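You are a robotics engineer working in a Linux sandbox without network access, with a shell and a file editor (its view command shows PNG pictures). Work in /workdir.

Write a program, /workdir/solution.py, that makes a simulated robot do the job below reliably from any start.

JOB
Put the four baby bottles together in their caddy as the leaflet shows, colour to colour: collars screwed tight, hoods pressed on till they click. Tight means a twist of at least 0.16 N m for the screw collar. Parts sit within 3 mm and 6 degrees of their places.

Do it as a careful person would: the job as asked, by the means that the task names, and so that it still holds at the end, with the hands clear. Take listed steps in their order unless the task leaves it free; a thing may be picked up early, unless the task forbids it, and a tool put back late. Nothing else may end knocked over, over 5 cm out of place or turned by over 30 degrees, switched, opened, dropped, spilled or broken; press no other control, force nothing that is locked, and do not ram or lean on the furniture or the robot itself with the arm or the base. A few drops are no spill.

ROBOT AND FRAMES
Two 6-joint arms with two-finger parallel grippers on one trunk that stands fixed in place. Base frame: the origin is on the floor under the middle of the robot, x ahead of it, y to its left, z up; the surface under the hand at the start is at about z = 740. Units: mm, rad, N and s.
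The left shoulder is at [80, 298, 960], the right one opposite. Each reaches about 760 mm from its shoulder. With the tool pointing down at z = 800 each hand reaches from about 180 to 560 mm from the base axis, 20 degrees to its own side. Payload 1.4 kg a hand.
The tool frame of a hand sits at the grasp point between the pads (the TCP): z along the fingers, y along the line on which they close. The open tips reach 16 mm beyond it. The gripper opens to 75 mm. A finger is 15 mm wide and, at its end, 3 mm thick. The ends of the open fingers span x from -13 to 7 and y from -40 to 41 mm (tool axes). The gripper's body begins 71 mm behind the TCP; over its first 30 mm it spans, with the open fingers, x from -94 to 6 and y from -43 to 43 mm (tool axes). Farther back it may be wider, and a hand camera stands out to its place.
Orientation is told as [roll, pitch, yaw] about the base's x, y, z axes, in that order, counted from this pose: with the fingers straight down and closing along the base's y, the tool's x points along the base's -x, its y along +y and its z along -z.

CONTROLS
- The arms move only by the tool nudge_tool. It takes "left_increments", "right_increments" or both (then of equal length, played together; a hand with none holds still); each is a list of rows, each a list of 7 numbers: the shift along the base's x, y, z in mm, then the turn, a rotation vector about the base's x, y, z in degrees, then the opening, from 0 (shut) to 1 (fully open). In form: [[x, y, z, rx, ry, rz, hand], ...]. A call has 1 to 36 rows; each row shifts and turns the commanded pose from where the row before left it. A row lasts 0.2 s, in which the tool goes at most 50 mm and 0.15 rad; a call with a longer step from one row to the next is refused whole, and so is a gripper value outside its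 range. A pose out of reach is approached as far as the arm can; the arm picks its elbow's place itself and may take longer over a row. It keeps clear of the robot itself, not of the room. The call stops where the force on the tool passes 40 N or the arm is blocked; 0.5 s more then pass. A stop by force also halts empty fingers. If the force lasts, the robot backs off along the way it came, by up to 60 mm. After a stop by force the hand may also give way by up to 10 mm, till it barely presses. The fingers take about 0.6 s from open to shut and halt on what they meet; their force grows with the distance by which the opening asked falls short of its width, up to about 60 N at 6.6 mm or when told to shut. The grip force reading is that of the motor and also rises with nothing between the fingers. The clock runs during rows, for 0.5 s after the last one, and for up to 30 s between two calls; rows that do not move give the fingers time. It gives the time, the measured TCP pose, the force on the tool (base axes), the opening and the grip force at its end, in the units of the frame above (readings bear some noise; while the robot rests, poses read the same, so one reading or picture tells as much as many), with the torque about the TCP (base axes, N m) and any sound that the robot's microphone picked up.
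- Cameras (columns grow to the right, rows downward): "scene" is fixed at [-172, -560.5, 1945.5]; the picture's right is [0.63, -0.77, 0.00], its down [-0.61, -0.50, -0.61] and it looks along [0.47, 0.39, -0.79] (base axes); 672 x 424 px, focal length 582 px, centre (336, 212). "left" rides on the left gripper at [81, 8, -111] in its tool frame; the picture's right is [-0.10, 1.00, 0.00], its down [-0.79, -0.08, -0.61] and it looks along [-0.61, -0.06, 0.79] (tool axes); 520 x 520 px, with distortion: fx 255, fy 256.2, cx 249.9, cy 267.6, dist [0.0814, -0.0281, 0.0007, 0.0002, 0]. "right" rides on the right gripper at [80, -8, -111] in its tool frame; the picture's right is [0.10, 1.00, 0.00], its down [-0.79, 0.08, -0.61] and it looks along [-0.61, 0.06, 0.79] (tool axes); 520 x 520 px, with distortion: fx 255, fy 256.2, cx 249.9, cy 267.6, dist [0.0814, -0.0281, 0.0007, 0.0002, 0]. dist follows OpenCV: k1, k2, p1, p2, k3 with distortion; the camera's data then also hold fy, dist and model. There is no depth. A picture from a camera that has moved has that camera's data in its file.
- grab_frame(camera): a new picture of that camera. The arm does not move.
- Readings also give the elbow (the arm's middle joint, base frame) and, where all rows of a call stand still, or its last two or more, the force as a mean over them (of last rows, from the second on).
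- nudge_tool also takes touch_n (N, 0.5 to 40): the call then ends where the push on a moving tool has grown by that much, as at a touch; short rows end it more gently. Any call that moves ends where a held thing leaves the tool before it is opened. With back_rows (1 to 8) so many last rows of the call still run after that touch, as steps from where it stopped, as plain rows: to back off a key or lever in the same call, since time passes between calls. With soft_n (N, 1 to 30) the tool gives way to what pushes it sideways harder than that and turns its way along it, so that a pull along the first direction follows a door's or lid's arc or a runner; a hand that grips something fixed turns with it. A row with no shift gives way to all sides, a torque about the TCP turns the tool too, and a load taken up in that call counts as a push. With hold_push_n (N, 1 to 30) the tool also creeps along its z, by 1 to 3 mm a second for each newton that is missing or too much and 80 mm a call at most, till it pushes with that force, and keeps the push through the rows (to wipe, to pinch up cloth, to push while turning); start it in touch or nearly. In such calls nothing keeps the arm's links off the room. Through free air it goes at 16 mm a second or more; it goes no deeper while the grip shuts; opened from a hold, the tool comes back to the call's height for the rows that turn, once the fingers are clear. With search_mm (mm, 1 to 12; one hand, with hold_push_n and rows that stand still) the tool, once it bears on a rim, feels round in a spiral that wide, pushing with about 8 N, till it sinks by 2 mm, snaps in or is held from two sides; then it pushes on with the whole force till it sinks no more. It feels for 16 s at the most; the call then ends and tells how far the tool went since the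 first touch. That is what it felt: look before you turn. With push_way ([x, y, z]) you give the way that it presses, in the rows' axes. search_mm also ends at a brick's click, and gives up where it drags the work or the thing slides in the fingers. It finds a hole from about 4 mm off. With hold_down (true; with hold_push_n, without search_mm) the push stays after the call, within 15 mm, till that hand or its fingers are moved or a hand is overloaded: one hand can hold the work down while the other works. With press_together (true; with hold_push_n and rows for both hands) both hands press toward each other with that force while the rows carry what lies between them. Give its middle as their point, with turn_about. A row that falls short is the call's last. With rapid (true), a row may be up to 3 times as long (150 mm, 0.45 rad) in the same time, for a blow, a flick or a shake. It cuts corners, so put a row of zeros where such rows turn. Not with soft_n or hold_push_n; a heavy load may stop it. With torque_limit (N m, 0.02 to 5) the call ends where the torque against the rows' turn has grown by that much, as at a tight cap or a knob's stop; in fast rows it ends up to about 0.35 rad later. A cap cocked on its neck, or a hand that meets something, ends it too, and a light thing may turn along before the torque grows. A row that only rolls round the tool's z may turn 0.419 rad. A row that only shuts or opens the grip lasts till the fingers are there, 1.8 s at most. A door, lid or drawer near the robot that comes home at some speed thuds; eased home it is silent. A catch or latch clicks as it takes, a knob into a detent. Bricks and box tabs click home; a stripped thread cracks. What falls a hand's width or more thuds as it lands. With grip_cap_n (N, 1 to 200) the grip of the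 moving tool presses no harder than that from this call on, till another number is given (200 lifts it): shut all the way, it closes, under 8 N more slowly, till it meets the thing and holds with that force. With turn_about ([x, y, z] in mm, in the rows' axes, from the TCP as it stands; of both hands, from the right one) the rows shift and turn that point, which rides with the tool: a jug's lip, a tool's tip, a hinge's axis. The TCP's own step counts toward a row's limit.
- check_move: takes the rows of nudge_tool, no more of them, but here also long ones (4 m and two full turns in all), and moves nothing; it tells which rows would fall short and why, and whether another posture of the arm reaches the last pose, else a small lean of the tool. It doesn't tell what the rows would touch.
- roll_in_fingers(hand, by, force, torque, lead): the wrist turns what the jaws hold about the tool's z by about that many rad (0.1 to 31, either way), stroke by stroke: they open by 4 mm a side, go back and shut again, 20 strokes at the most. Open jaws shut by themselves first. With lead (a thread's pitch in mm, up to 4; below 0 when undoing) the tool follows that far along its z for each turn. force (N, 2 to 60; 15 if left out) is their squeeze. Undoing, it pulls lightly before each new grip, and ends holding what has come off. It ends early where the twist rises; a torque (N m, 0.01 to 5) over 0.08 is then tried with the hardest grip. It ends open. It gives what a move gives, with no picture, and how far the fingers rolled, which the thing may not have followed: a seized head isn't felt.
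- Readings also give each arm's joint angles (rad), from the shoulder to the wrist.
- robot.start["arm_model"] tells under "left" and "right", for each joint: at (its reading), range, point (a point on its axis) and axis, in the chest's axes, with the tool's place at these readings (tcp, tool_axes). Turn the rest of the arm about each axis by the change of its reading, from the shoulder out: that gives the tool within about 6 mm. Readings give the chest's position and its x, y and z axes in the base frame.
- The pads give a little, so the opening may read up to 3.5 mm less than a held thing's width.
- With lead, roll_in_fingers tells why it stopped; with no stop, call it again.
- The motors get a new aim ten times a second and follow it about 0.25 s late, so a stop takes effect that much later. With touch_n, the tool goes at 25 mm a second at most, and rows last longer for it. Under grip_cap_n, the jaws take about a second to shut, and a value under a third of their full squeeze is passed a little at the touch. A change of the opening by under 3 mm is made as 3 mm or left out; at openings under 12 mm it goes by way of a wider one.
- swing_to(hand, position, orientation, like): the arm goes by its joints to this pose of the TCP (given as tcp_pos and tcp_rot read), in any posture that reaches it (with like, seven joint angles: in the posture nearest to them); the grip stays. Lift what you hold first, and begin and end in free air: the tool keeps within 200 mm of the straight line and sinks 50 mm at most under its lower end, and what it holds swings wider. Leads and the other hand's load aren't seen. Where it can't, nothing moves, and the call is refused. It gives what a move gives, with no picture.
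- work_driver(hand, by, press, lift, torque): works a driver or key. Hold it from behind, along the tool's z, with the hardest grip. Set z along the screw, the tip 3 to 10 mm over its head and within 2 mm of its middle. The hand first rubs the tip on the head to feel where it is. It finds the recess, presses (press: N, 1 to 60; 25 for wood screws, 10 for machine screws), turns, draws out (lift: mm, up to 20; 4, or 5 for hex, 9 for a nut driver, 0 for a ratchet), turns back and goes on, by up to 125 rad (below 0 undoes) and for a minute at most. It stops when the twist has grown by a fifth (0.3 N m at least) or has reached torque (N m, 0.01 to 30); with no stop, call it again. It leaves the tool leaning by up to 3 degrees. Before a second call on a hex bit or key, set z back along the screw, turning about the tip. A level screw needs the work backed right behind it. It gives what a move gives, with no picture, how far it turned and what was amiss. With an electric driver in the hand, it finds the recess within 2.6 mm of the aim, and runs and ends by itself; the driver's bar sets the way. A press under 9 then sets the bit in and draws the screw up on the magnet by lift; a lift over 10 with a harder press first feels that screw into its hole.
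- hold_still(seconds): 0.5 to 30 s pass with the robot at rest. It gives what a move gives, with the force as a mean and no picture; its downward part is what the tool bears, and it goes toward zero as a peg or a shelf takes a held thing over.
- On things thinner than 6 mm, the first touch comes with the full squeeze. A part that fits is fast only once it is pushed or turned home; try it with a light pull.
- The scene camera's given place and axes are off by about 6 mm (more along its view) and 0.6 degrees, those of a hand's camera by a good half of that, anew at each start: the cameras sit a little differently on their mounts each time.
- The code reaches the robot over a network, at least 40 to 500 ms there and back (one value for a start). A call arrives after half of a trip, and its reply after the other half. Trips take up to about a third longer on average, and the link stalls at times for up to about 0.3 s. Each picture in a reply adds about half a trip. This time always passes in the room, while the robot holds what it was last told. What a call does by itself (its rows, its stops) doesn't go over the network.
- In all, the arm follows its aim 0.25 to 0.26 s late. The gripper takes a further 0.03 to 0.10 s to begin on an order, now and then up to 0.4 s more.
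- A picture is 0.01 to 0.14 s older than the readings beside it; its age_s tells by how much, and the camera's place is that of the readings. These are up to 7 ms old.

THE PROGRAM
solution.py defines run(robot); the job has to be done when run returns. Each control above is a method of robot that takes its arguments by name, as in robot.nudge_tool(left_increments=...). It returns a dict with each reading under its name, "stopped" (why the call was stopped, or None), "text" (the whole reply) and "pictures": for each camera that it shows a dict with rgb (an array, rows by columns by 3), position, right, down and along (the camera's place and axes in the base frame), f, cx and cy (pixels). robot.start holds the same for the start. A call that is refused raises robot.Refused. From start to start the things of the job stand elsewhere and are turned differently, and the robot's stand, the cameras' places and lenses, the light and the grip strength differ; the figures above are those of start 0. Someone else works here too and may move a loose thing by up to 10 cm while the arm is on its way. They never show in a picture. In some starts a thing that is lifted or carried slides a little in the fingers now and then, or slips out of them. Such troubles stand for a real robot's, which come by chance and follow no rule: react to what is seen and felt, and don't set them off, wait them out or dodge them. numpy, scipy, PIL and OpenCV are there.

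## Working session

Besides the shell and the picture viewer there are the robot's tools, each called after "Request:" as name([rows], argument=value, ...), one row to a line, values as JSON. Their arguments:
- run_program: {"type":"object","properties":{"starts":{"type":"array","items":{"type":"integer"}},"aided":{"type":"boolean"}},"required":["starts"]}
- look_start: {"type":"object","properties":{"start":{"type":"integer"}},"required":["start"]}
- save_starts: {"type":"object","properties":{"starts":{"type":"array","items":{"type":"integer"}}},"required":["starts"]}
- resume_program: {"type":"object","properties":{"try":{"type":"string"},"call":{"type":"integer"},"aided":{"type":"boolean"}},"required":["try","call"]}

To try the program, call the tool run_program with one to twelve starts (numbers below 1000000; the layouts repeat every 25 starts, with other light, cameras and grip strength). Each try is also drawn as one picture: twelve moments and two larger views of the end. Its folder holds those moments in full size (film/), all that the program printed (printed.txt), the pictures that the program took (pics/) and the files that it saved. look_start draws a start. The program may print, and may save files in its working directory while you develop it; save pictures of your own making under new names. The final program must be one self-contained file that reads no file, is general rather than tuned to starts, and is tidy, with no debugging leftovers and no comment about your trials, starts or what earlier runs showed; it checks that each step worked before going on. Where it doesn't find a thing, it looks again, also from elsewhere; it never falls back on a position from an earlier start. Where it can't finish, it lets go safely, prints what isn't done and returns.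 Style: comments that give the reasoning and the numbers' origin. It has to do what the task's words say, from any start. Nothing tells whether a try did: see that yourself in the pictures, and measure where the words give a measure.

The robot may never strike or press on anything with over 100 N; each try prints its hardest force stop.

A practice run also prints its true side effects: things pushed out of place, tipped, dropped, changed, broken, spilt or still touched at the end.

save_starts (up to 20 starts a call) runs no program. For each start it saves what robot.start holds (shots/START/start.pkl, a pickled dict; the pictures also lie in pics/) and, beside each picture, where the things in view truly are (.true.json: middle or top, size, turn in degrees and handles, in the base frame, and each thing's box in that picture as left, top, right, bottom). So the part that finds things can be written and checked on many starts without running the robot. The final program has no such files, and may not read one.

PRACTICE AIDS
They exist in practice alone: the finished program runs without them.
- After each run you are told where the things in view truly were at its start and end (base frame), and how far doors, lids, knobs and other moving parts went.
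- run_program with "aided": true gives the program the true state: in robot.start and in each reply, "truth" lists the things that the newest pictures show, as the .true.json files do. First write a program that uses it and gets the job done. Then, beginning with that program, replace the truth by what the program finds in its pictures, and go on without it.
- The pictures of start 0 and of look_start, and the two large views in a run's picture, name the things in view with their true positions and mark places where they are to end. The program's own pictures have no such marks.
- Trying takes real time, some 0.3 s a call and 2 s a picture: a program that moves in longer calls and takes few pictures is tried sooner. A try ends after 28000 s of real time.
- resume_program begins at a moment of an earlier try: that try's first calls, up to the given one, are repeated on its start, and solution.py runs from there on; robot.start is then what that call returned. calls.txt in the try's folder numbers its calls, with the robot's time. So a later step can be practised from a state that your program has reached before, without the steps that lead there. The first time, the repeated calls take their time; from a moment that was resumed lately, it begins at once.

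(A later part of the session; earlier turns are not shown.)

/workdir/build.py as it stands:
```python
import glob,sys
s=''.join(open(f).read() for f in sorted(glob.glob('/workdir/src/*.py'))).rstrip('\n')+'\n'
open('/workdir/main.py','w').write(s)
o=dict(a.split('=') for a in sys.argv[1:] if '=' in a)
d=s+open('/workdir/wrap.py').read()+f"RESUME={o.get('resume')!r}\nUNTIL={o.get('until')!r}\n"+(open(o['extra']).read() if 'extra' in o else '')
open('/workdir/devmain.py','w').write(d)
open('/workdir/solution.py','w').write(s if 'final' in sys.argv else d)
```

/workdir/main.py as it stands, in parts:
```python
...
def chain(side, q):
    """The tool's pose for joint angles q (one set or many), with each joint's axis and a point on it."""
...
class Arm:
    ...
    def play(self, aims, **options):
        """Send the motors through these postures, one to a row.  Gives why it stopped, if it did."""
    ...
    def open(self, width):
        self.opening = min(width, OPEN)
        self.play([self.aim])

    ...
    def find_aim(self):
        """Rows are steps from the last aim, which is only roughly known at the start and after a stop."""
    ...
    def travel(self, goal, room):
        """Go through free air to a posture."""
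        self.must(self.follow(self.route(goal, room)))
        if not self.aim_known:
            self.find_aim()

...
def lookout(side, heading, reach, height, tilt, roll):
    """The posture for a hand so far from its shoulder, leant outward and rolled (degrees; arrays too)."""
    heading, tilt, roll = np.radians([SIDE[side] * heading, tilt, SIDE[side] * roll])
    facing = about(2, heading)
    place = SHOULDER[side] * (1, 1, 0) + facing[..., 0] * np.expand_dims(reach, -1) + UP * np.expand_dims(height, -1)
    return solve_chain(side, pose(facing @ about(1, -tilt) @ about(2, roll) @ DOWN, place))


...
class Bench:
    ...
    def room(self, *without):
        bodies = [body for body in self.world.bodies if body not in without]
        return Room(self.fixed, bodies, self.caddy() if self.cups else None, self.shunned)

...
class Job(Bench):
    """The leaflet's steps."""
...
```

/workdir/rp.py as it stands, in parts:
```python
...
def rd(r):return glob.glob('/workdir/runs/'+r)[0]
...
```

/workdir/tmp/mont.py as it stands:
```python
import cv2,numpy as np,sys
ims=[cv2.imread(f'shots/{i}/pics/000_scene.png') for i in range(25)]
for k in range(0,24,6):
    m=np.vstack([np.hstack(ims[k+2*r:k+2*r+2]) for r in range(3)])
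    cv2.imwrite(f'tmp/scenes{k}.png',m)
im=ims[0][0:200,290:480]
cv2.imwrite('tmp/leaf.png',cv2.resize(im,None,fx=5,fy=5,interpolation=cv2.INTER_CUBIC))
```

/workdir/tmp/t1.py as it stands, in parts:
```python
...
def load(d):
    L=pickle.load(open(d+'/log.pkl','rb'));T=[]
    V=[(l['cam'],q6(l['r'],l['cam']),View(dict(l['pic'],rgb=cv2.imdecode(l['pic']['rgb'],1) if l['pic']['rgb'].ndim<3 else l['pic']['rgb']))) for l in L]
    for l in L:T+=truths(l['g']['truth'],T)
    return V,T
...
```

```bash
cd /workdir; cat tmp/x1.py; cat tmp/u6.py; cat lg py mont.py rp.py; ls runs
```

```text
def work(s):
    arm=s.arms['right'];rng=np.random.default_rng(0);out=[]
    arm.travel(lookout('right',30,500,920,20,0),s.room());arm.find_aim();q0=arm.aim
    def rec(tag):
        r=P.last;out.append((tag,arm.aim.copy(),q6(r),np.r_[r['right_tcp_pos'],r['right_tcp_rot']],r['clock']))
    q6=lambda r:np.delete(np.array(r['right_joint angles']),2)
    rec('s')
    for rows in (1,4):
        for k in range(20):
            goal=q0+rng.normal(0,.012,6);arm.play(np.linspace(arm.aim,goal,rows+1)[1:]);rec(rows)
            if k%2:P.hold_still(seconds=1.);rec('h')
    for j in (1,2,3):
        for d in [3]*7+[-3]*10:
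            arm.play([arm.aim+np.eye(6)[j]*d/1000]);rec(10+j)
    pickle.dump(out,open('out.pkl','wb'))
Job.work=work
from rp import *
O=pickle.load(open(rd(sys.argv[1])+'/out.pkl','rb'))
np.set_printoptions(precision=1,suppress=True,linewidth=200,formatter={'float':lambda x:f'{x:5.0f}'})
for i,(p,a) in enumerate(zip(O,O[1:])):
    if i<18 or 30<=i<45: print(a[0],'daim',1000*(a[1]-p[1]),'dq',1000*(a[2]-p[2]),'lag',1000*(a[1]-a[2]))
for j in (11,12,13):
    X=np.array([a[2] for a in O if a[0]==j]);print(j);print(1000*(X-X[0])[:,1:4].T)
#!/bin/bash
# lg RUN [from] [to] [pattern]
awk -v a=${2:-0} -v b=${3:-99999} '($1+0>=a && $1+0<=b) || $1!~/^[0-9]+$/' /workdir/runs/$1/log.txt | grep -E "${4:-.}" | sed -E 's/ +/ /g; s/\[ /[/g; s/ \]/]/g; s/true-est/T/g' | cut -c1-${W:-230}
#!/bin/bash
OMP_NUM_THREADS=1 PYTHONPATH=$PYTHONPATH:/workdir exec python3 "$@"
import sys,cv2,glob,numpy as np
# mont.py RUN cols n1 n2 ... (annotated looks; suffix r = raw picture)
d=glob.glob('/workdir/runs/'+sys.argv[1])[0];n=int(sys.argv[2]);ims=[]
for f in sys.argv[3:]:
    if f.endswith('r'):
        from rp import picfile;g=picfile(d,int(f[:-1]));im=cv2.resize(cv2.convertScaleAbs(cv2.imread(g)[:348],alpha=1.2),(780,522),interpolation=cv2.INTER_CUBIC)
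    else: im=cv2.imread(d+'/v%04d.jpg'%int(f))
    if n>2: im=cv2.resize(im,None,fx=2/n,fy=2/n,interpolation=cv2.INTER_AREA)
    ims.append(im)
while len(ims)%n:ims.append(ims[0]*0)
cv2.imwrite('/workdir/tmp/a.png',np.vstack([np.hstack(ims[i:i+n]) for i in range(0,len(ims),n)]))
import sys,glob,json,time;sys.path.insert(0,'/workdir')
import devmain as M
from devmain import *
np.set_printoptions(precision=2,suppress=True,linewidth=170)
def rd(r):return glob.glob('/workdir/runs/'+r)[0]
def job(r,n):
    return restore(max(f for f in glob.glob(rd(r)+'/ck*.pk') if int(f[-7:-3])<=n))
def picfile(d,n):
    G=[int(l.split()[0]) for l in open(d+'/calls.txt') if 'grab_frame' in l]
    F=sorted((f for f in glob.glob(d+'/pics/*.png') if not f.split('/')[-1].startswith('000_')),key=lambda f:int(f.split('/')[-1].split('_')[0]))
    return F[G.index(n)-len(G)]
def shot(r,n,j=None):
    d=rd(r);Q={q[0]:q for q in map(eval,open(d+'/q.txt'))};_,h,q,w=Q[n][:4]
    f=picfile(d,n);p=json.load(open(f[:-3]+'json'));p['rgb']=cv2.imread(f)[:,:,::-1];v=View(p)
    if j:v.hide_fingers(j.world.mounts[h],w)
    return h,np.array(q),w,v
def looks(r):return [q[0] for q in map(eval,open(rd(r)+'/q.txt'))]
def zoom(v,S,al=None,f=4,half=70,reach=3):
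    c=v.project(S[0].middle[None])[0];al=al or S
    A=np.array([[f,0,f*(half-c[0])],[0,f,f*(half-c[1])]],np.float32)
    im=cv2.warpAffine(np.clip(v.image*1.2,0,255).astype(np.uint8)[:,:,::-1],A,(2*half*f,2*half*f),flags=cv2.INTER_CUBIC)
    for s in S:
        if s.colour:
            p,n=open_outline(v,s,al)
            if not len(p):continue
            o,_=find_edges(v,s.colour,p,n,reach)
            for x,e in zip(v.project(p),o):cv2.circle(im,tuple(np.rint(A@np.r_[x,1]).astype(int)),1,(0,0,255) if e!=e else (255,255,255) if abs(e)<1.1 else (0,255,255),-1)
    return im
def show(ims,n=3):
    ims=list(ims)
    while len(ims)%n:ims.append(ims[0]*0)
    cv2.imwrite('/workdir/tmp/a.png',np.vstack([np.hstack(ims[i:i+n]) for i in range(0,len(ims),n)]))
002_start1
004_start0
005_start0
006_start0
007_start0
007_start12
007_start21
008_start12
009_start12
010_start12
011_start0
012_start12
013_start12
014_start12
015_start12
016_start12
017_start12
018_start12
019_start12
020_start12
021_start0
022_start12
023_start12
024_start12
025_start0
025_start1
025_start10
025_start12
025_start2
025_start22
025_start24
025_start5
026_start12
027_start12
028_start0
028_start12
028_start5
029_start12
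030_start12
```

```bash
cd /workdir; cat > tmp/u7.py <<'E'
from rp import *
O=pickle.load(open(rd('030_start12')+'/out.pkl','rb'))
np.set_printoptions(precision=1,suppress=True,linewidth=220,formatter={'float':lambda x:f'{x:6.1f}'})
for i,(p,a) in enumerate(zip(O,O[1:])):
    if a[0]=='h':continue
    A=chain('right',a[1])[0];Q=chain('right',a[2])[0];Ap=chain('right',p[1])[0]
    print(str(a[0]).rjust(2),'dA',A[:3,3]-Ap[:3,3],'dT',a[3][:3]-p[3][:3],'T-A',a[3][:3]-A[:3,3],'fk-T',Q[:3,3]-a[3][:3],'lag',1000*(a[1]-a[2]))
print(O[0][1])
E
./py tmp/u7.py
```

```text
 1 dA [  -0.7    2.7   -1.5] dT [  -1.2    2.4   -2.0] T-A [  -0.3    0.2    0.1] fk-T [   0.0   -0.1    0.3] lag [  -0.5   -0.6    2.7   -3.7   -0.4    4.3]
 1 dA [   9.6    2.8   -0.9] dT [   7.9    1.7    1.8] T-A [  -2.0   -0.9    2.8] fk-T [  -0.2    0.1   -0.4] lag [   4.6    5.4    0.6   -8.2    3.5   -1.5]
 1 dA [ -10.8  -19.6    8.4] dT [  -9.7  -19.2    1.1] T-A [  -0.6    0.3   -5.0] fk-T [  -0.1    0.1   -0.2] lag [   0.1   -4.6  -11.0    7.2   -0.5   -0.8]
 1 dA [   0.2   19.6  -12.2] dT [   0.1   16.2   -3.3] T-A [  -0.8   -3.2    3.9] fk-T [   0.1   -0.2    0.4] lag [   5.9    8.5    0.5    2.4   -1.0    4.2]
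 1 dA [   8.9   -2.1    8.7] dT [   7.7    0.3    2.4] T-A [  -2.1   -0.6   -2.7] fk-T [  -0.3   -0.2   -0.4] lag [   3.8   -4.9   -1.9   -4.1    1.5    4.6]
 1 dA [ -11.3   -8.3   -1.0] dT [  -7.1   -6.5    0.5] T-A [   2.1    1.2   -1.2] fk-T [   0.4    0.5   -0.0] lag [  -4.1   -8.5   10.1   -2.5    4.6    2.3]
 1 dA [  -1.8    7.6   -4.1] dT [  -1.7    4.8   -3.4] T-A [   2.3   -2.3    0.4] fk-T [   0.2    0.2   -0.1] lag [   0.2   -7.6   13.4    1.9   -2.1    4.2]
 1 dA [   8.7    2.9   -2.7] dT [   6.1    3.7   -1.4] T-A [  -0.3   -1.5    1.6] fk-T [   0.1   -0.5    0.5] lag [   5.2    0.4    7.2   -3.8    4.5    0.5]
 1 dA [   4.2    3.4   -3.0] dT [   3.0    2.2   -2.6] T-A [  -0.6   -2.4    1.8] fk-T [   0.2    0.4   -0.2] lag [   3.6   -0.2    6.3   -3.5   -1.1   -1.1]
 1 dA [ -12.8  -12.2    4.2] dT [ -10.6   -9.1   -0.7] T-A [   1.6    0.7   -3.2] fk-T [  -0.1   -0.2    0.3] lag [  -3.5   -9.3    5.2    1.4   -3.2   -0.9]
 1 dA [   1.8    1.6    5.0] dT [   0.2    1.2    3.2] T-A [  -0.0    0.1   -5.2] fk-T [  -0.1   -0.3   -0.3] lag [   1.8  -18.0   11.9   -8.0    3.9    1.9]
 1 dA [  12.3    8.3   -9.7] dT [  11.2   10.4   -4.8] T-A [  -1.1    2.2   -0.3] fk-T [  -0.3   -0.2   -0.5] lag [  -2.0    9.8  -20.4    8.6    0.6   -0.8]
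 1 dA [  -5.1    0.6    6.6] dT [  -3.5    0.4    0.8] T-A [   0.4    1.5   -5.6] fk-T [  -0.1    0.2    0.3] lag [  -4.0   -0.4  -20.1   17.2   -1.9    0.2]
 1 dA [  -2.8   -6.9   -9.8] dT [  -4.0   -7.5   -0.7] T-A [  -0.8    0.9    3.4] fk-T [  -0.2   -0.7    0.3] lag [   0.6   17.0  -16.7    8.4   -0.5   -1.1]
 1 dA [  -7.9   -2.0    5.8] dT [  -8.0   -1.4   -0.2] T-A [  -0.5    1.2   -4.1] fk-T [  -0.3   -0.5    0.7] lag [  -1.3   -1.4  -10.0    5.5   -3.1    1.3]
 1 dA [   8.8   -1.0   -1.1] dT [   8.3   -3.5    1.5] T-A [  -1.0   -1.4   -1.5] fk-T [   0.1   -0.2    0.2] lag [   4.6    4.9  -14.2   12.2    3.0    0.4]
 1 dA [   5.8   -0.8   16.2] dT [   5.9    0.7   11.2] T-A [  -0.9    0.3   -6.9] fk-T [   0.1    0.4    0.2] lag [  -0.1   -6.0  -14.1    9.2    1.0   -0.1]
 1 dA [  -5.1    3.2   -5.1] dT [  -4.8    2.6   -3.1] T-A [  -0.7   -0.3   -4.9] fk-T [  -0.3   -0.2   -0.5] lag [   1.0   -2.9  -15.5   12.6   -2.6   -1.5]
 1 dA [  -7.8  -11.7   -4.0] dT [  -8.3  -10.4    1.0] T-A [  -1.2    1.0   -0.3] fk-T [  -0.1   -0.2   -0.2] lag [   1.0   14.6  -28.0   17.3    3.1    0.4]
 1 dA [   2.5   17.4   -0.6] dT [   2.6   14.4   -3.5] T-A [  -1.1   -2.0   -3.2] fk-T [  -0.2   -0.1   -0.1] lag [   6.3    2.9  -17.9   15.7    5.1    3.0]
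 4 dA [   8.6   -3.1   -3.6] dT [   8.5   -3.2    2.6] T-A [  -1.2   -1.8    2.7] fk-T [   0.1   -0.1   -0.4] lag [   3.5    6.1   -2.1    0.9   -2.6   -2.2]
 4 dA [  -4.7  -10.0    5.5] dT [  -3.1   -8.0    2.6] T-A [   0.5    0.3   -0.1] fk-T [   0.0    0.1   -0.4] lag [  -2.1   -2.9    3.2   -1.4   -1.5    6.2]
 4 dA [  -3.8    9.5   -9.0] dT [  -3.9    8.5   -5.6] T-A [   0.3   -0.7    3.0] fk-T [   0.4   -0.2    0.5] lag [   2.3    8.9   -3.2    5.5    4.8    2.8]
 4 dA [  -6.7  -13.0   -0.5] dT [  -7.1  -12.6   -0.5] T-A [  -0.1   -0.3    3.0] fk-T [  -0.1   -0.4   -0.2] lag [  -0.4    3.7    4.1   -3.9   -5.5    0.6]
 4 dA [  16.8   12.1   17.3] dT [  15.5   10.9   10.9] T-A [  -1.3   -1.4   -3.3] fk-T [   0.2   -0.2   -0.2] lag [   1.8  -18.3   21.2  -17.3   -5.6    1.0]
 4 dA [  -4.8   -4.9   -6.1] dT [  -3.4   -2.1   -4.8] T-A [   0.2    1.4   -2.0] fk-T [  -0.1   -0.4    0.5] lag [  -0.5   -6.0    5.8   -6.1    1.9   -7.8]
 4 dA [   7.1   -0.4    3.4] dT [   6.4   -1.8    4.1] T-A [  -0.6   -0.0   -1.4] fk-T [   0.0    0.3    0.2] lag [   1.6   -3.3    1.8   -3.8    5.2    1.4]
 4 dA [ -15.3    3.2  -11.0] dT [ -14.1    4.0  -11.2] T-A [   0.6    0.8   -1.6] fk-T [  -0.1   -0.1   -0.3] lag [  -1.4   -1.8   -4.2    4.4    0.0   -3.8]
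 4 dA [   7.0   10.2   -4.1] dT [   6.3    9.1    0.7] T-A [  -0.4   -0.2    2.7] fk-T [  -0.2   -0.3   -0.3] lag [   3.8    7.0   -3.2    0.6    8.0    2.5]
 4 dA [   3.6   -2.9   14.5] dT [   3.6   -2.1    5.8] T-A [  -0.4    0.7   -6.0] fk-T [   0.1    0.0   -0.4] lag [  -1.6  -12.8   -0.7    0.3   -2.2   -0.9]
 4 dA [  -5.1   -5.8   -1.6] dT [  -3.6   -4.8    1.7] T-A [   1.1    1.5   -2.7] fk-T [  -0.0    0.0   -0.2] lag [  -2.5   -7.5    2.4   -0.4    5.8    6.2]
 4 dA [   0.4    0.2  -13.0] dT [   0.0   -0.2   -7.4] T-A [   0.7    1.1    2.9] fk-T [  -0.1    0.1    0.2] lag [  -2.7    9.7   -5.8    3.3   -0.3   -0.7]
 4 dA [   1.0    9.1    9.6] dT [   1.2    6.9    4.1] T-A [   0.6   -1.5   -3.0] fk-T [  -0.0   -0.2    0.5] lag [   4.0   -7.6    3.6    3.7    5.6    3.0]
 4 dA [   2.4  -10.6   -1.3] dT [   2.3   -7.3    3.4] T-A [   0.5    1.7    1.7] fk-T [  -0.4   -0.1    0.1] lag [  -2.7    3.0    2.0   -5.4    1.7    3.8]
 4 dA [   3.1    4.9    3.6] dT [   2.0    2.2    0.9] T-A [  -0.6   -0.8   -1.4] fk-T [  -0.2   -0.0   -0.0] lag [   3.7   -7.7    9.0   -8.5    5.3    4.5]
 4 dA [  -6.3   -2.2  -13.7] dT [  -4.9   -0.8   -7.7] T-A [   0.7    0.6    4.5] fk-T [   0.1    0.1    0.0] lag [  -0.4    9.7   -0.4   -0.0    3.7   -5.2]
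 4 dA [  -6.0    0.6   15.7] dT [  -6.2    0.9    9.2] T-A [   0.6    1.3   -2.9] fk-T [   0.2    0.2   -0.7] lag [  -2.1   -5.7   -3.4    3.8    3.1   -3.2]
 4 dA [   0.4   -6.0   -7.6] dT [   0.6   -5.0   -1.2] T-A [   0.8    2.3    3.5] fk-T [   0.1    0.6    0.0] lag [  -4.8    6.1    3.0   -6.7    4.0    3.2]
 4 dA [   9.0   -3.4   11.8] dT [   8.2   -4.6    4.1] T-A [  -0.0    1.0   -4.2] fk-T [   0.0   -0.0    0.2] lag [  -0.7  -11.1    5.6   -5.7    4.5    5.1]
 4 dA [   2.4    1.4    4.6] dT [   3.3    0.2    8.3] T-A [   0.9   -0.1   -0.5] fk-T [  -0.3   -0.4    0.3] lag [  -1.1   -9.2   15.8   -9.6   -5.3   -3.7]
11 dA [  -0.1    0.0   -1.5] dT [   0.1    0.0   -1.7] T-A [   1.0   -0.4   -1.0] fk-T [  -0.2   -0.4    0.4] lag [  -1.1   -6.2    8.8   -2.6   -5.3   -1.7]
11 dA [  -0.1    0.0   -1.5] dT [  -0.7    0.0   -1.4] T-A [   0.4   -0.4   -0.9] fk-T [   0.0   -0.1    0.2] lag [  -1.1   -3.2    2.8    0.4   -5.3   -1.7]
11 dA [  -0.1    0.0   -1.5] dT [  -0.2    0.6   -1.6] T-A [   0.2    0.1   -1.0] fk-T [   0.2    0.6   -0.6] lag [  -3.1   -2.2   -2.2    2.4   -5.3   -3.7]
11 dA [  -0.1    0.1   -1.5] dT [   0.1   -0.1    0.2] T-A [   0.4   -0.0    0.6] fk-T [   0.0   -0.5    0.3] lag [  -1.1    2.8   -2.2    4.4   -5.3   -1.7]
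11 dA [  -0.1    0.1   -1.5] dT [  -0.3    0.4    0.1] T-A [   0.2    0.3    2.2] fk-T [  -0.1   -0.7   -0.2] lag [  -1.1   -1.2    9.8   -7.6   -5.3   -1.7]
11 dA [  -0.1    0.1   -1.5] dT [   0.4    0.0   -0.3] T-A [   0.7    0.3    3.4] fk-T [   0.2    0.2    0.3] lag [  -3.1    3.8    6.8   -4.6   -5.3   -3.7]
11 dA [  -0.1    0.1   -1.5] dT [  -0.3    0.2   -2.0] T-A [   0.5    0.4    2.8] fk-T [   0.2   -0.7    0.2] lag [  -1.1   -0.2   11.8   -7.6   -3.3   -1.7]
11 dA [   0.1   -0.1    1.5] dT [   0.4   -1.2    0.3] T-A [   0.8   -0.7    1.7] fk-T [  -0.1   -0.0    0.4] lag [  -1.1   -7.2   20.8  -13.6   -5.3   -1.7]
11 dA [   0.1   -0.1    1.5] dT [   0.4    0.8   -1.2] T-A [   1.1    0.1   -1.0] fk-T [  -0.1    0.1    0.3] lag [  -3.1  -10.2   15.8   -9.6   -5.3   -1.7]
11 dA [   0.1   -0.1    1.5] dT [  -0.7    0.5    0.4] T-A [   0.3    0.7   -2.1] fk-T [   0.1   -0.0   -0.4] lag [  -3.1  -15.2   18.8  -14.6   -5.3   -1.7]
11 dA [   0.1   -0.1    1.5] dT [   0.9   -0.4    0.8] T-A [   1.1    0.3   -2.7] fk-T [   0.1   -0.4    0.2] lag [  -1.1  -14.2   15.8   -7.6   -0.3   -1.7]
11 dA [   0.1   -0.0    1.5] dT [  -0.1   -0.4    2.3] T-A [   1.0   -0.0   -1.9] fk-T [   0.2    0.0    0.4] lag [  -1.1  -17.2   25.8  -16.6   -0.3   -1.7]
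11 dA [   0.1   -0.0    1.5] dT [  -0.3   -0.3   -0.1] T-A [   0.6   -0.3   -3.5] fk-T [   0.1   -0.0    0.1] lag [  -0.1  -17.2   18.8  -11.6   -0.3   -1.7]
11 dA [   0.1   -0.0    1.5] dT [   0.3    0.2    1.9] T-A [   0.8   -0.0   -3.0] fk-T [  -0.1    0.1   -0.6] lag [  -0.1  -16.2   15.8   -9.6    1.7   -1.7]
11 dA [   0.1   -0.0    1.5] dT [   0.0    0.6   -0.1] T-A [   0.7    0.6   -4.6] fk-T [   0.0   -0.4   -0.5] lag [  -1.1  -19.2   15.8   -9.6   -0.3   -1.7]
11 dA [   0.1   -0.0    1.5] dT [  -0.7   -0.2    1.4] T-A [  -0.0    0.5   -4.7] fk-T [  -0.1   -0.3   -0.2] lag [  -0.1   -6.2   -7.2    6.4   -0.3   -1.7]
11 dA [   0.1   -0.0    1.5] dT [   0.7   -0.3    2.9] T-A [   0.6    0.2   -3.2] fk-T [   0.2   -0.0    0.2] lag [  -1.1   -9.2    4.8   -0.6   -0.3   -1.7]
12 dA [  -0.5    0.3   -0.9] dT [   0.4    0.7    0.3] T-A [   1.5    0.6   -2.0] fk-T [  -0.1   -0.7    0.4] lag [  -1.1   -8.2    7.8   -0.6   -0.3   -1.7]
12 dA [  -0.5    0.3   -0.9] dT [  -0.5   -0.2   -0.2] T-A [   1.6    0.0   -1.3] fk-T [  -0.4   -0.1   -0.1] lag [  -1.1   -8.2    8.8   -2.6   -0.3   -1.7]
12 dA [  -0.6    0.3   -0.9] dT [  -1.3    0.6   -0.4] T-A [   0.8    0.3   -0.8] fk-T [  -0.1   -0.1   -0.2] lag [  -1.1   -8.2   10.8   -6.6   -0.3   -1.7]
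12 dA [  -0.6    0.3   -0.9] dT [   0.1    0.3   -0.7] T-A [   1.5    0.3   -0.6] fk-T [  -0.2   -0.4   -0.0] lag [  -1.1   -8.2   11.8   -4.6   -0.3   -1.7]
12 dA [  -0.6    0.3   -0.9] dT [  -0.8    0.0    0.1] T-A [   1.3   -0.0    0.4] fk-T [  -0.2   -0.1   -0.8] lag [  -0.1   -8.2   12.8   -6.6    1.7   -1.7]
12 dA [  -0.6    0.3   -0.9] dT [  -1.0    1.0   -2.4] T-A [   0.8    0.6   -1.1] fk-T [  -0.0   -0.4   -0.4] lag [  -1.1   -8.2    8.8   -4.6   -0.3   -1.7]
12 dA [  -0.6    0.3   -0.9] dT [  -0.4    0.1   -0.1] T-A [   1.0    0.4   -0.3] fk-T [  -0.3   -0.2   -0.5] lag [  -1.1   -8.2   11.8   -7.6   -0.3   -1.7]
12 dA [   0.6   -0.3    0.9] dT [   0.1   -0.6    1.4] T-A [   0.5    0.1    0.2] fk-T [  -0.1   -0.3    0.0] lag [  -0.1   -8.2   15.8  -11.6   -0.3   -1.7]
12 dA [   0.6   -0.3    0.9] dT [   0.7   -0.8   -0.8] T-A [   0.7   -0.3   -1.5] fk-T [  -0.2    0.2    0.1] lag [  -0.1   -6.2    5.8   -2.6   -0.3   -1.7]
12 dA [   0.6   -0.3    0.9] dT [   0.6    0.4    1.8] T-A [   0.7    0.4   -0.6] fk-T [  -0.0   -0.1    0.3] lag [  -1.1   -8.2   13.8   -9.6   -0.3   -1.7]
12 dA [   0.6   -0.3    0.9] dT [   0.6   -1.2    1.7] T-A [   0.7   -0.5    0.2] fk-T [   0.3    0.2   -0.2] lag [  -0.1   -6.2   10.8   -4.6    1.7    0.3]
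12 dA [   0.6   -0.3    0.9] dT [   0.0    1.2   -1.6] T-A [   0.2    1.0   -2.3] fk-T [   0.1   -0.6    0.3] lag [  -1.1   -6.2    3.8   -2.6   -0.3    0.3]
12 dA [   0.5   -0.3    0.9] dT [   0.8   -1.2    2.7] T-A [   0.4    0.2   -0.5] fk-T [  -0.4   -0.2    0.1] lag [  -0.1   -6.2    9.8   -7.6   -0.3    0.3]
12 dA [   0.5   -0.3    0.9] dT [   1.7   -0.5    3.1] T-A [   1.6   -0.0    1.7] fk-T [   0.1   -0.4    0.9] lag [  -1.1   -9.2   25.8  -14.6   -0.3    0.3]
12 dA [   0.5   -0.3    0.9] dT [   0.3    0.0    0.3] T-A [   1.4    0.3    1.0] fk-T [  -0.5   -0.2   -0.0] lag [  -1.1   -9.2   20.8  -14.6   -0.3    0.3]
12 dA [   0.5   -0.3    0.9] dT [   0.5   -0.8   -0.8] T-A [   1.3   -0.2   -0.7] fk-T [  -0.2    0.1   -0.3] lag [  -1.1   -8.2   10.8   -4.6   -0.3    0.3]
12 dA [   0.5   -0.3    0.9] dT [  -0.8   -0.4    0.7] T-A [  -0.0   -0.3   -0.9] fk-T [   0.3    0.5    0.3] lag [  -0.1   -9.2   14.8  -11.6    1.7    0.3]
13 dA [  -0.6    0.4   -0.2] dT [   0.2    1.2   -0.4] T-A [   0.8    0.6   -1.1] fk-T [  -0.3   -0.3   -0.3] lag [  -1.1   -8.2    9.8   -6.6   -0.3    0.3]
13 dA [  -0.6    0.4   -0.2] dT [  -1.0   -0.5   -0.5] T-A [   0.4   -0.3   -1.5] fk-T [  -0.2    0.5   -0.5] lag [  -0.1   -9.2    9.8   -7.6    1.7    0.3]
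13 dA [  -0.6    0.4   -0.2] dT [  -1.0    1.1   -1.0] T-A [   0.0    0.5   -2.3] fk-T [   0.4   -0.1    0.3] lag [  -1.1   -4.2   -0.2    1.4   -0.3    0.3]
13 dA [  -0.6    0.4   -0.2] dT [  -0.1    0.0   -0.5] T-A [   0.5    0.1   -2.6] fk-T [  -0.2   -0.3   -0.3] lag [  -0.1   -6.2   -0.2    2.4   -0.3    0.3]
13 dA [  -0.6    0.4   -0.2] dT [  -0.2    1.7    1.3] T-A [   1.0    1.4   -1.2] fk-T [  -0.1   -0.1   -0.1] lag [  -3.1   -4.2    2.8   -1.6   -0.3   -1.7]
13 dA [  -0.6    0.4   -0.2] dT [  -0.4   -0.5   -0.5] T-A [   1.2    0.6   -1.5] fk-T [  -0.3   -0.5   -0.6] lag [  -1.1   -6.2    2.8    1.4   -0.3    0.3]
13 dA [  -0.6    0.4   -0.1] dT [  -0.5    0.4   -0.1] T-A [   1.3    0.6   -1.5] fk-T [  -0.5   -0.5    0.3] lag [  -1.1   -4.2    2.8    0.4   -0.3    0.3]
13 dA [   0.6   -0.4    0.1] dT [   0.3   -0.5    1.9] T-A [   1.0    0.5    0.3] fk-T [  -0.3   -0.3   -0.1] lag [  -1.1   -6.2   11.8   -7.6   -0.3    0.3]
13 dA [   0.6   -0.4    0.2] dT [   1.1   -0.6    2.7] T-A [   1.5    0.2    2.8] fk-T [  -0.2   -0.4    0.0] lag [  -1.1   -6.2   21.8  -13.6   -0.3    0.3]
13 dA [   0.6   -0.4    0.2] dT [   0.5   -0.1   -0.3] T-A [   1.3    0.5    2.4] fk-T [  -0.1   -0.7    0.1] lag [  -1.1   -9.2   25.8  -16.6   -0.3    0.3]
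13 dA [   0.6   -0.4    0.2] dT [  -0.1   -0.7   -0.1] T-A [   0.6    0.2    2.1] fk-T [   0.0    0.0    0.2] lag [  -1.1   -9.2   25.8  -19.6   -0.3    0.3]
13 dA [   0.6   -0.4    0.2] dT [   0.7   -0.1   -2.8] T-A [   0.7    0.4   -0.9] fk-T [  -0.3   -0.1   -0.1] lag [  -1.1   -6.2    7.8   -5.6   -0.3    0.3]
13 dA [   0.6   -0.4    0.2] dT [   0.0    0.1   -0.1] T-A [   0.1    0.9   -1.1] fk-T [  -0.3   -0.2   -0.0] lag [  -1.1   -6.2    7.8   -8.6   -0.3    0.3]
13 dA [   0.6   -0.4    0.2] dT [   0.9   -1.3    3.1] T-A [   0.4   -0.1    1.8] fk-T [  -0.2   -0.1   -0.4] lag [  -0.1   -8.2   20.8  -16.6   -0.3    0.3]
13 dA [   0.6   -0.4    0.2] dT [   0.0    0.7   -3.5] T-A [  -0.2    1.0   -1.8] fk-T [   0.1   -0.4    0.3] lag [  -1.1    0.8   -7.2    4.4   -0.3    0.3]
13 dA [   0.6   -0.4    0.2] dT [   1.9   -0.4    4.2] T-A [   1.0    1.0    2.2] fk-T [  -0.4   -0.8   -0.1] lag [  -1.1   -1.2    9.8   -6.6   -0.3    0.3]
13 dA [   0.6   -0.4    0.2] dT [  -0.5   -1.1   -0.1] T-A [  -0.1    0.2    1.9] fk-T [   0.0   -0.2    0.0] lag [  -0.1   -1.2    9.8   -8.6   -0.3    0.3]
[  -0.5    0.8    0.9    1.1    1.6    0.0]
```

```bash
cd /workdir; cat > tmp/x1.py <<'E'
def work(s):
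    arm=s.arms['right'];out=[]
    q6=lambda r:np.delete(np.array(r['right_joint angles']),2)
    def rec(tag):
        r=P.last;out.append((tag,arm.aim.copy(),q6(r),np.r_[r['right_tcp_pos'],r['right_tcp_rot']],np.r_[r['right_force'],r['right_moment']],r['clock']))
    for k,(reach,tilt) in enumerate(((500,20),(400,10))):
        arm.travel(lookout('right',30,reach,920,tilt,0),s.room());arm.find_aim();q0=arm.aim
        rec((k,'s'))
        for i in range(10): arm.play([arm.aim]);rec((k,'z1'))
        for i in range(10): arm.play([arm.aim]*4);rec((k,'z4'))
        for i in range(12): arm.play([arm.aim+np.array([0,0,0,0,0,.001*(-1)**i])]);rec((k,'t1'))
        for i in range(12): arm.play([arm.aim+np.array([0,0,0,0,0,.001*(-1)**i])]*4);rec((k,'t4'))
    pickle.dump(out,open('out.pkl','wb'))
Job.work=work
E
python3 build.py extra=tmp/x1.py
```

```text
(no output)
```

Request:
run_program(starts=[12])

```text
start 12: the program ran to its end; ended at 131 s after 93 calls; force stops 0; side effects: none; picture: runs/031_start12/film.png
truly, at the start (base frame, mm): bottle caddy middle [482.0, -90.0, 756.0], turned -90.0 degrees; baby bottle middle [360.0, -39.0, 790.0], turned -79.0 degrees; vent tube middle [544.0, -555.0, 753.0], turned -76.0 degrees; teat middle [272.0, -315.0, 760.0], turned -85.0 degrees; baby bottle middle [355.0, 74.0, 790.0], turned -128.0 degrees; vent tube middle [456.0, -559.0, 753.0], turned -66.0 degrees; teat middle [541.0, -379.0, 760.0], turned 64.0 degrees; baby bottle middle [674.0, 293.0, 790.0], turned 121.0 degrees; vent tube middle [341.0, -315.0, 753.0], turned 74.0 degrees; teat middle [398.0, -237.0, 760.0], turned 39.0 degrees; baby bottle middle [402.0, 231.0, 790.0], turned 36.0 degrees; vent tube middle [267.0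, -540.0, 753.0], turned -174.0 degrees; teat middle [593.0, -269.0, 760.0], turned 96.0 degrees; screw collar middle [253.0, -389.0, 749.0], turned -17.0 degrees; bottle hood middle [292.0, 360.0, 764.0], turned -180.0 degrees; screw collar middle [261.0, -33.0, 749.0], turned 122.0 degrees
truly, at the end (base frame, mm): bottle caddy middle [482.0, -90.0, 756.0], turned -90.0 degrees; baby bottle middle [360.0, -39.0, 790.0], turned -79.0 degrees; vent tube middle [544.0, -555.0, 753.0], turned -76.0 degrees; teat middle [272.0, -315.0, 760.0], turned -85.0 degrees; baby bottle middle [355.0, 74.0, 790.0], turned -128.0 degrees; vent tube middle [456.0, -559.0, 753.0], turned -66.0 degrees; teat middle [541.0, -379.0, 760.0], turned 64.0 degrees; baby bottle middle [674.0, 293.0, 790.0], turned 121.0 degrees; vent tube middle [341.0, -315.0, 753.0], turned 74.0 degrees; teat middle [398.0, -237.0, 760.0], turned 39.0 degrees; baby bottle middle [402.0, 231.0, 790.0], turned 36.0 degrees; vent tube middle [267.0, -540.0, 753.0], turned -174.0 degrees; teat middle [593.0, -269.0, 760.0], turned 96.0 degrees; screw collar middle [253.0, -389.0, 749.0], turned -17.0 degrees; bottle hood middle [292.0, 360.0, 764.0], turned -180.0 degrees; screw collar middle [261.0, -33.0, 749.0], turned 122.0 degrees
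Not done on the teal bottle: bottle, vent, teat, collar, hood.
Not done on the pink bottle: bottle, vent, teat, collar, hood.
Not done on the yellow bottle: bottle, vent, teat, collar, hood.
Not done on the purple bottle: bottle, vent, teat, collar, hood.
END calls 93 clock 131 real 37 wait 36
```

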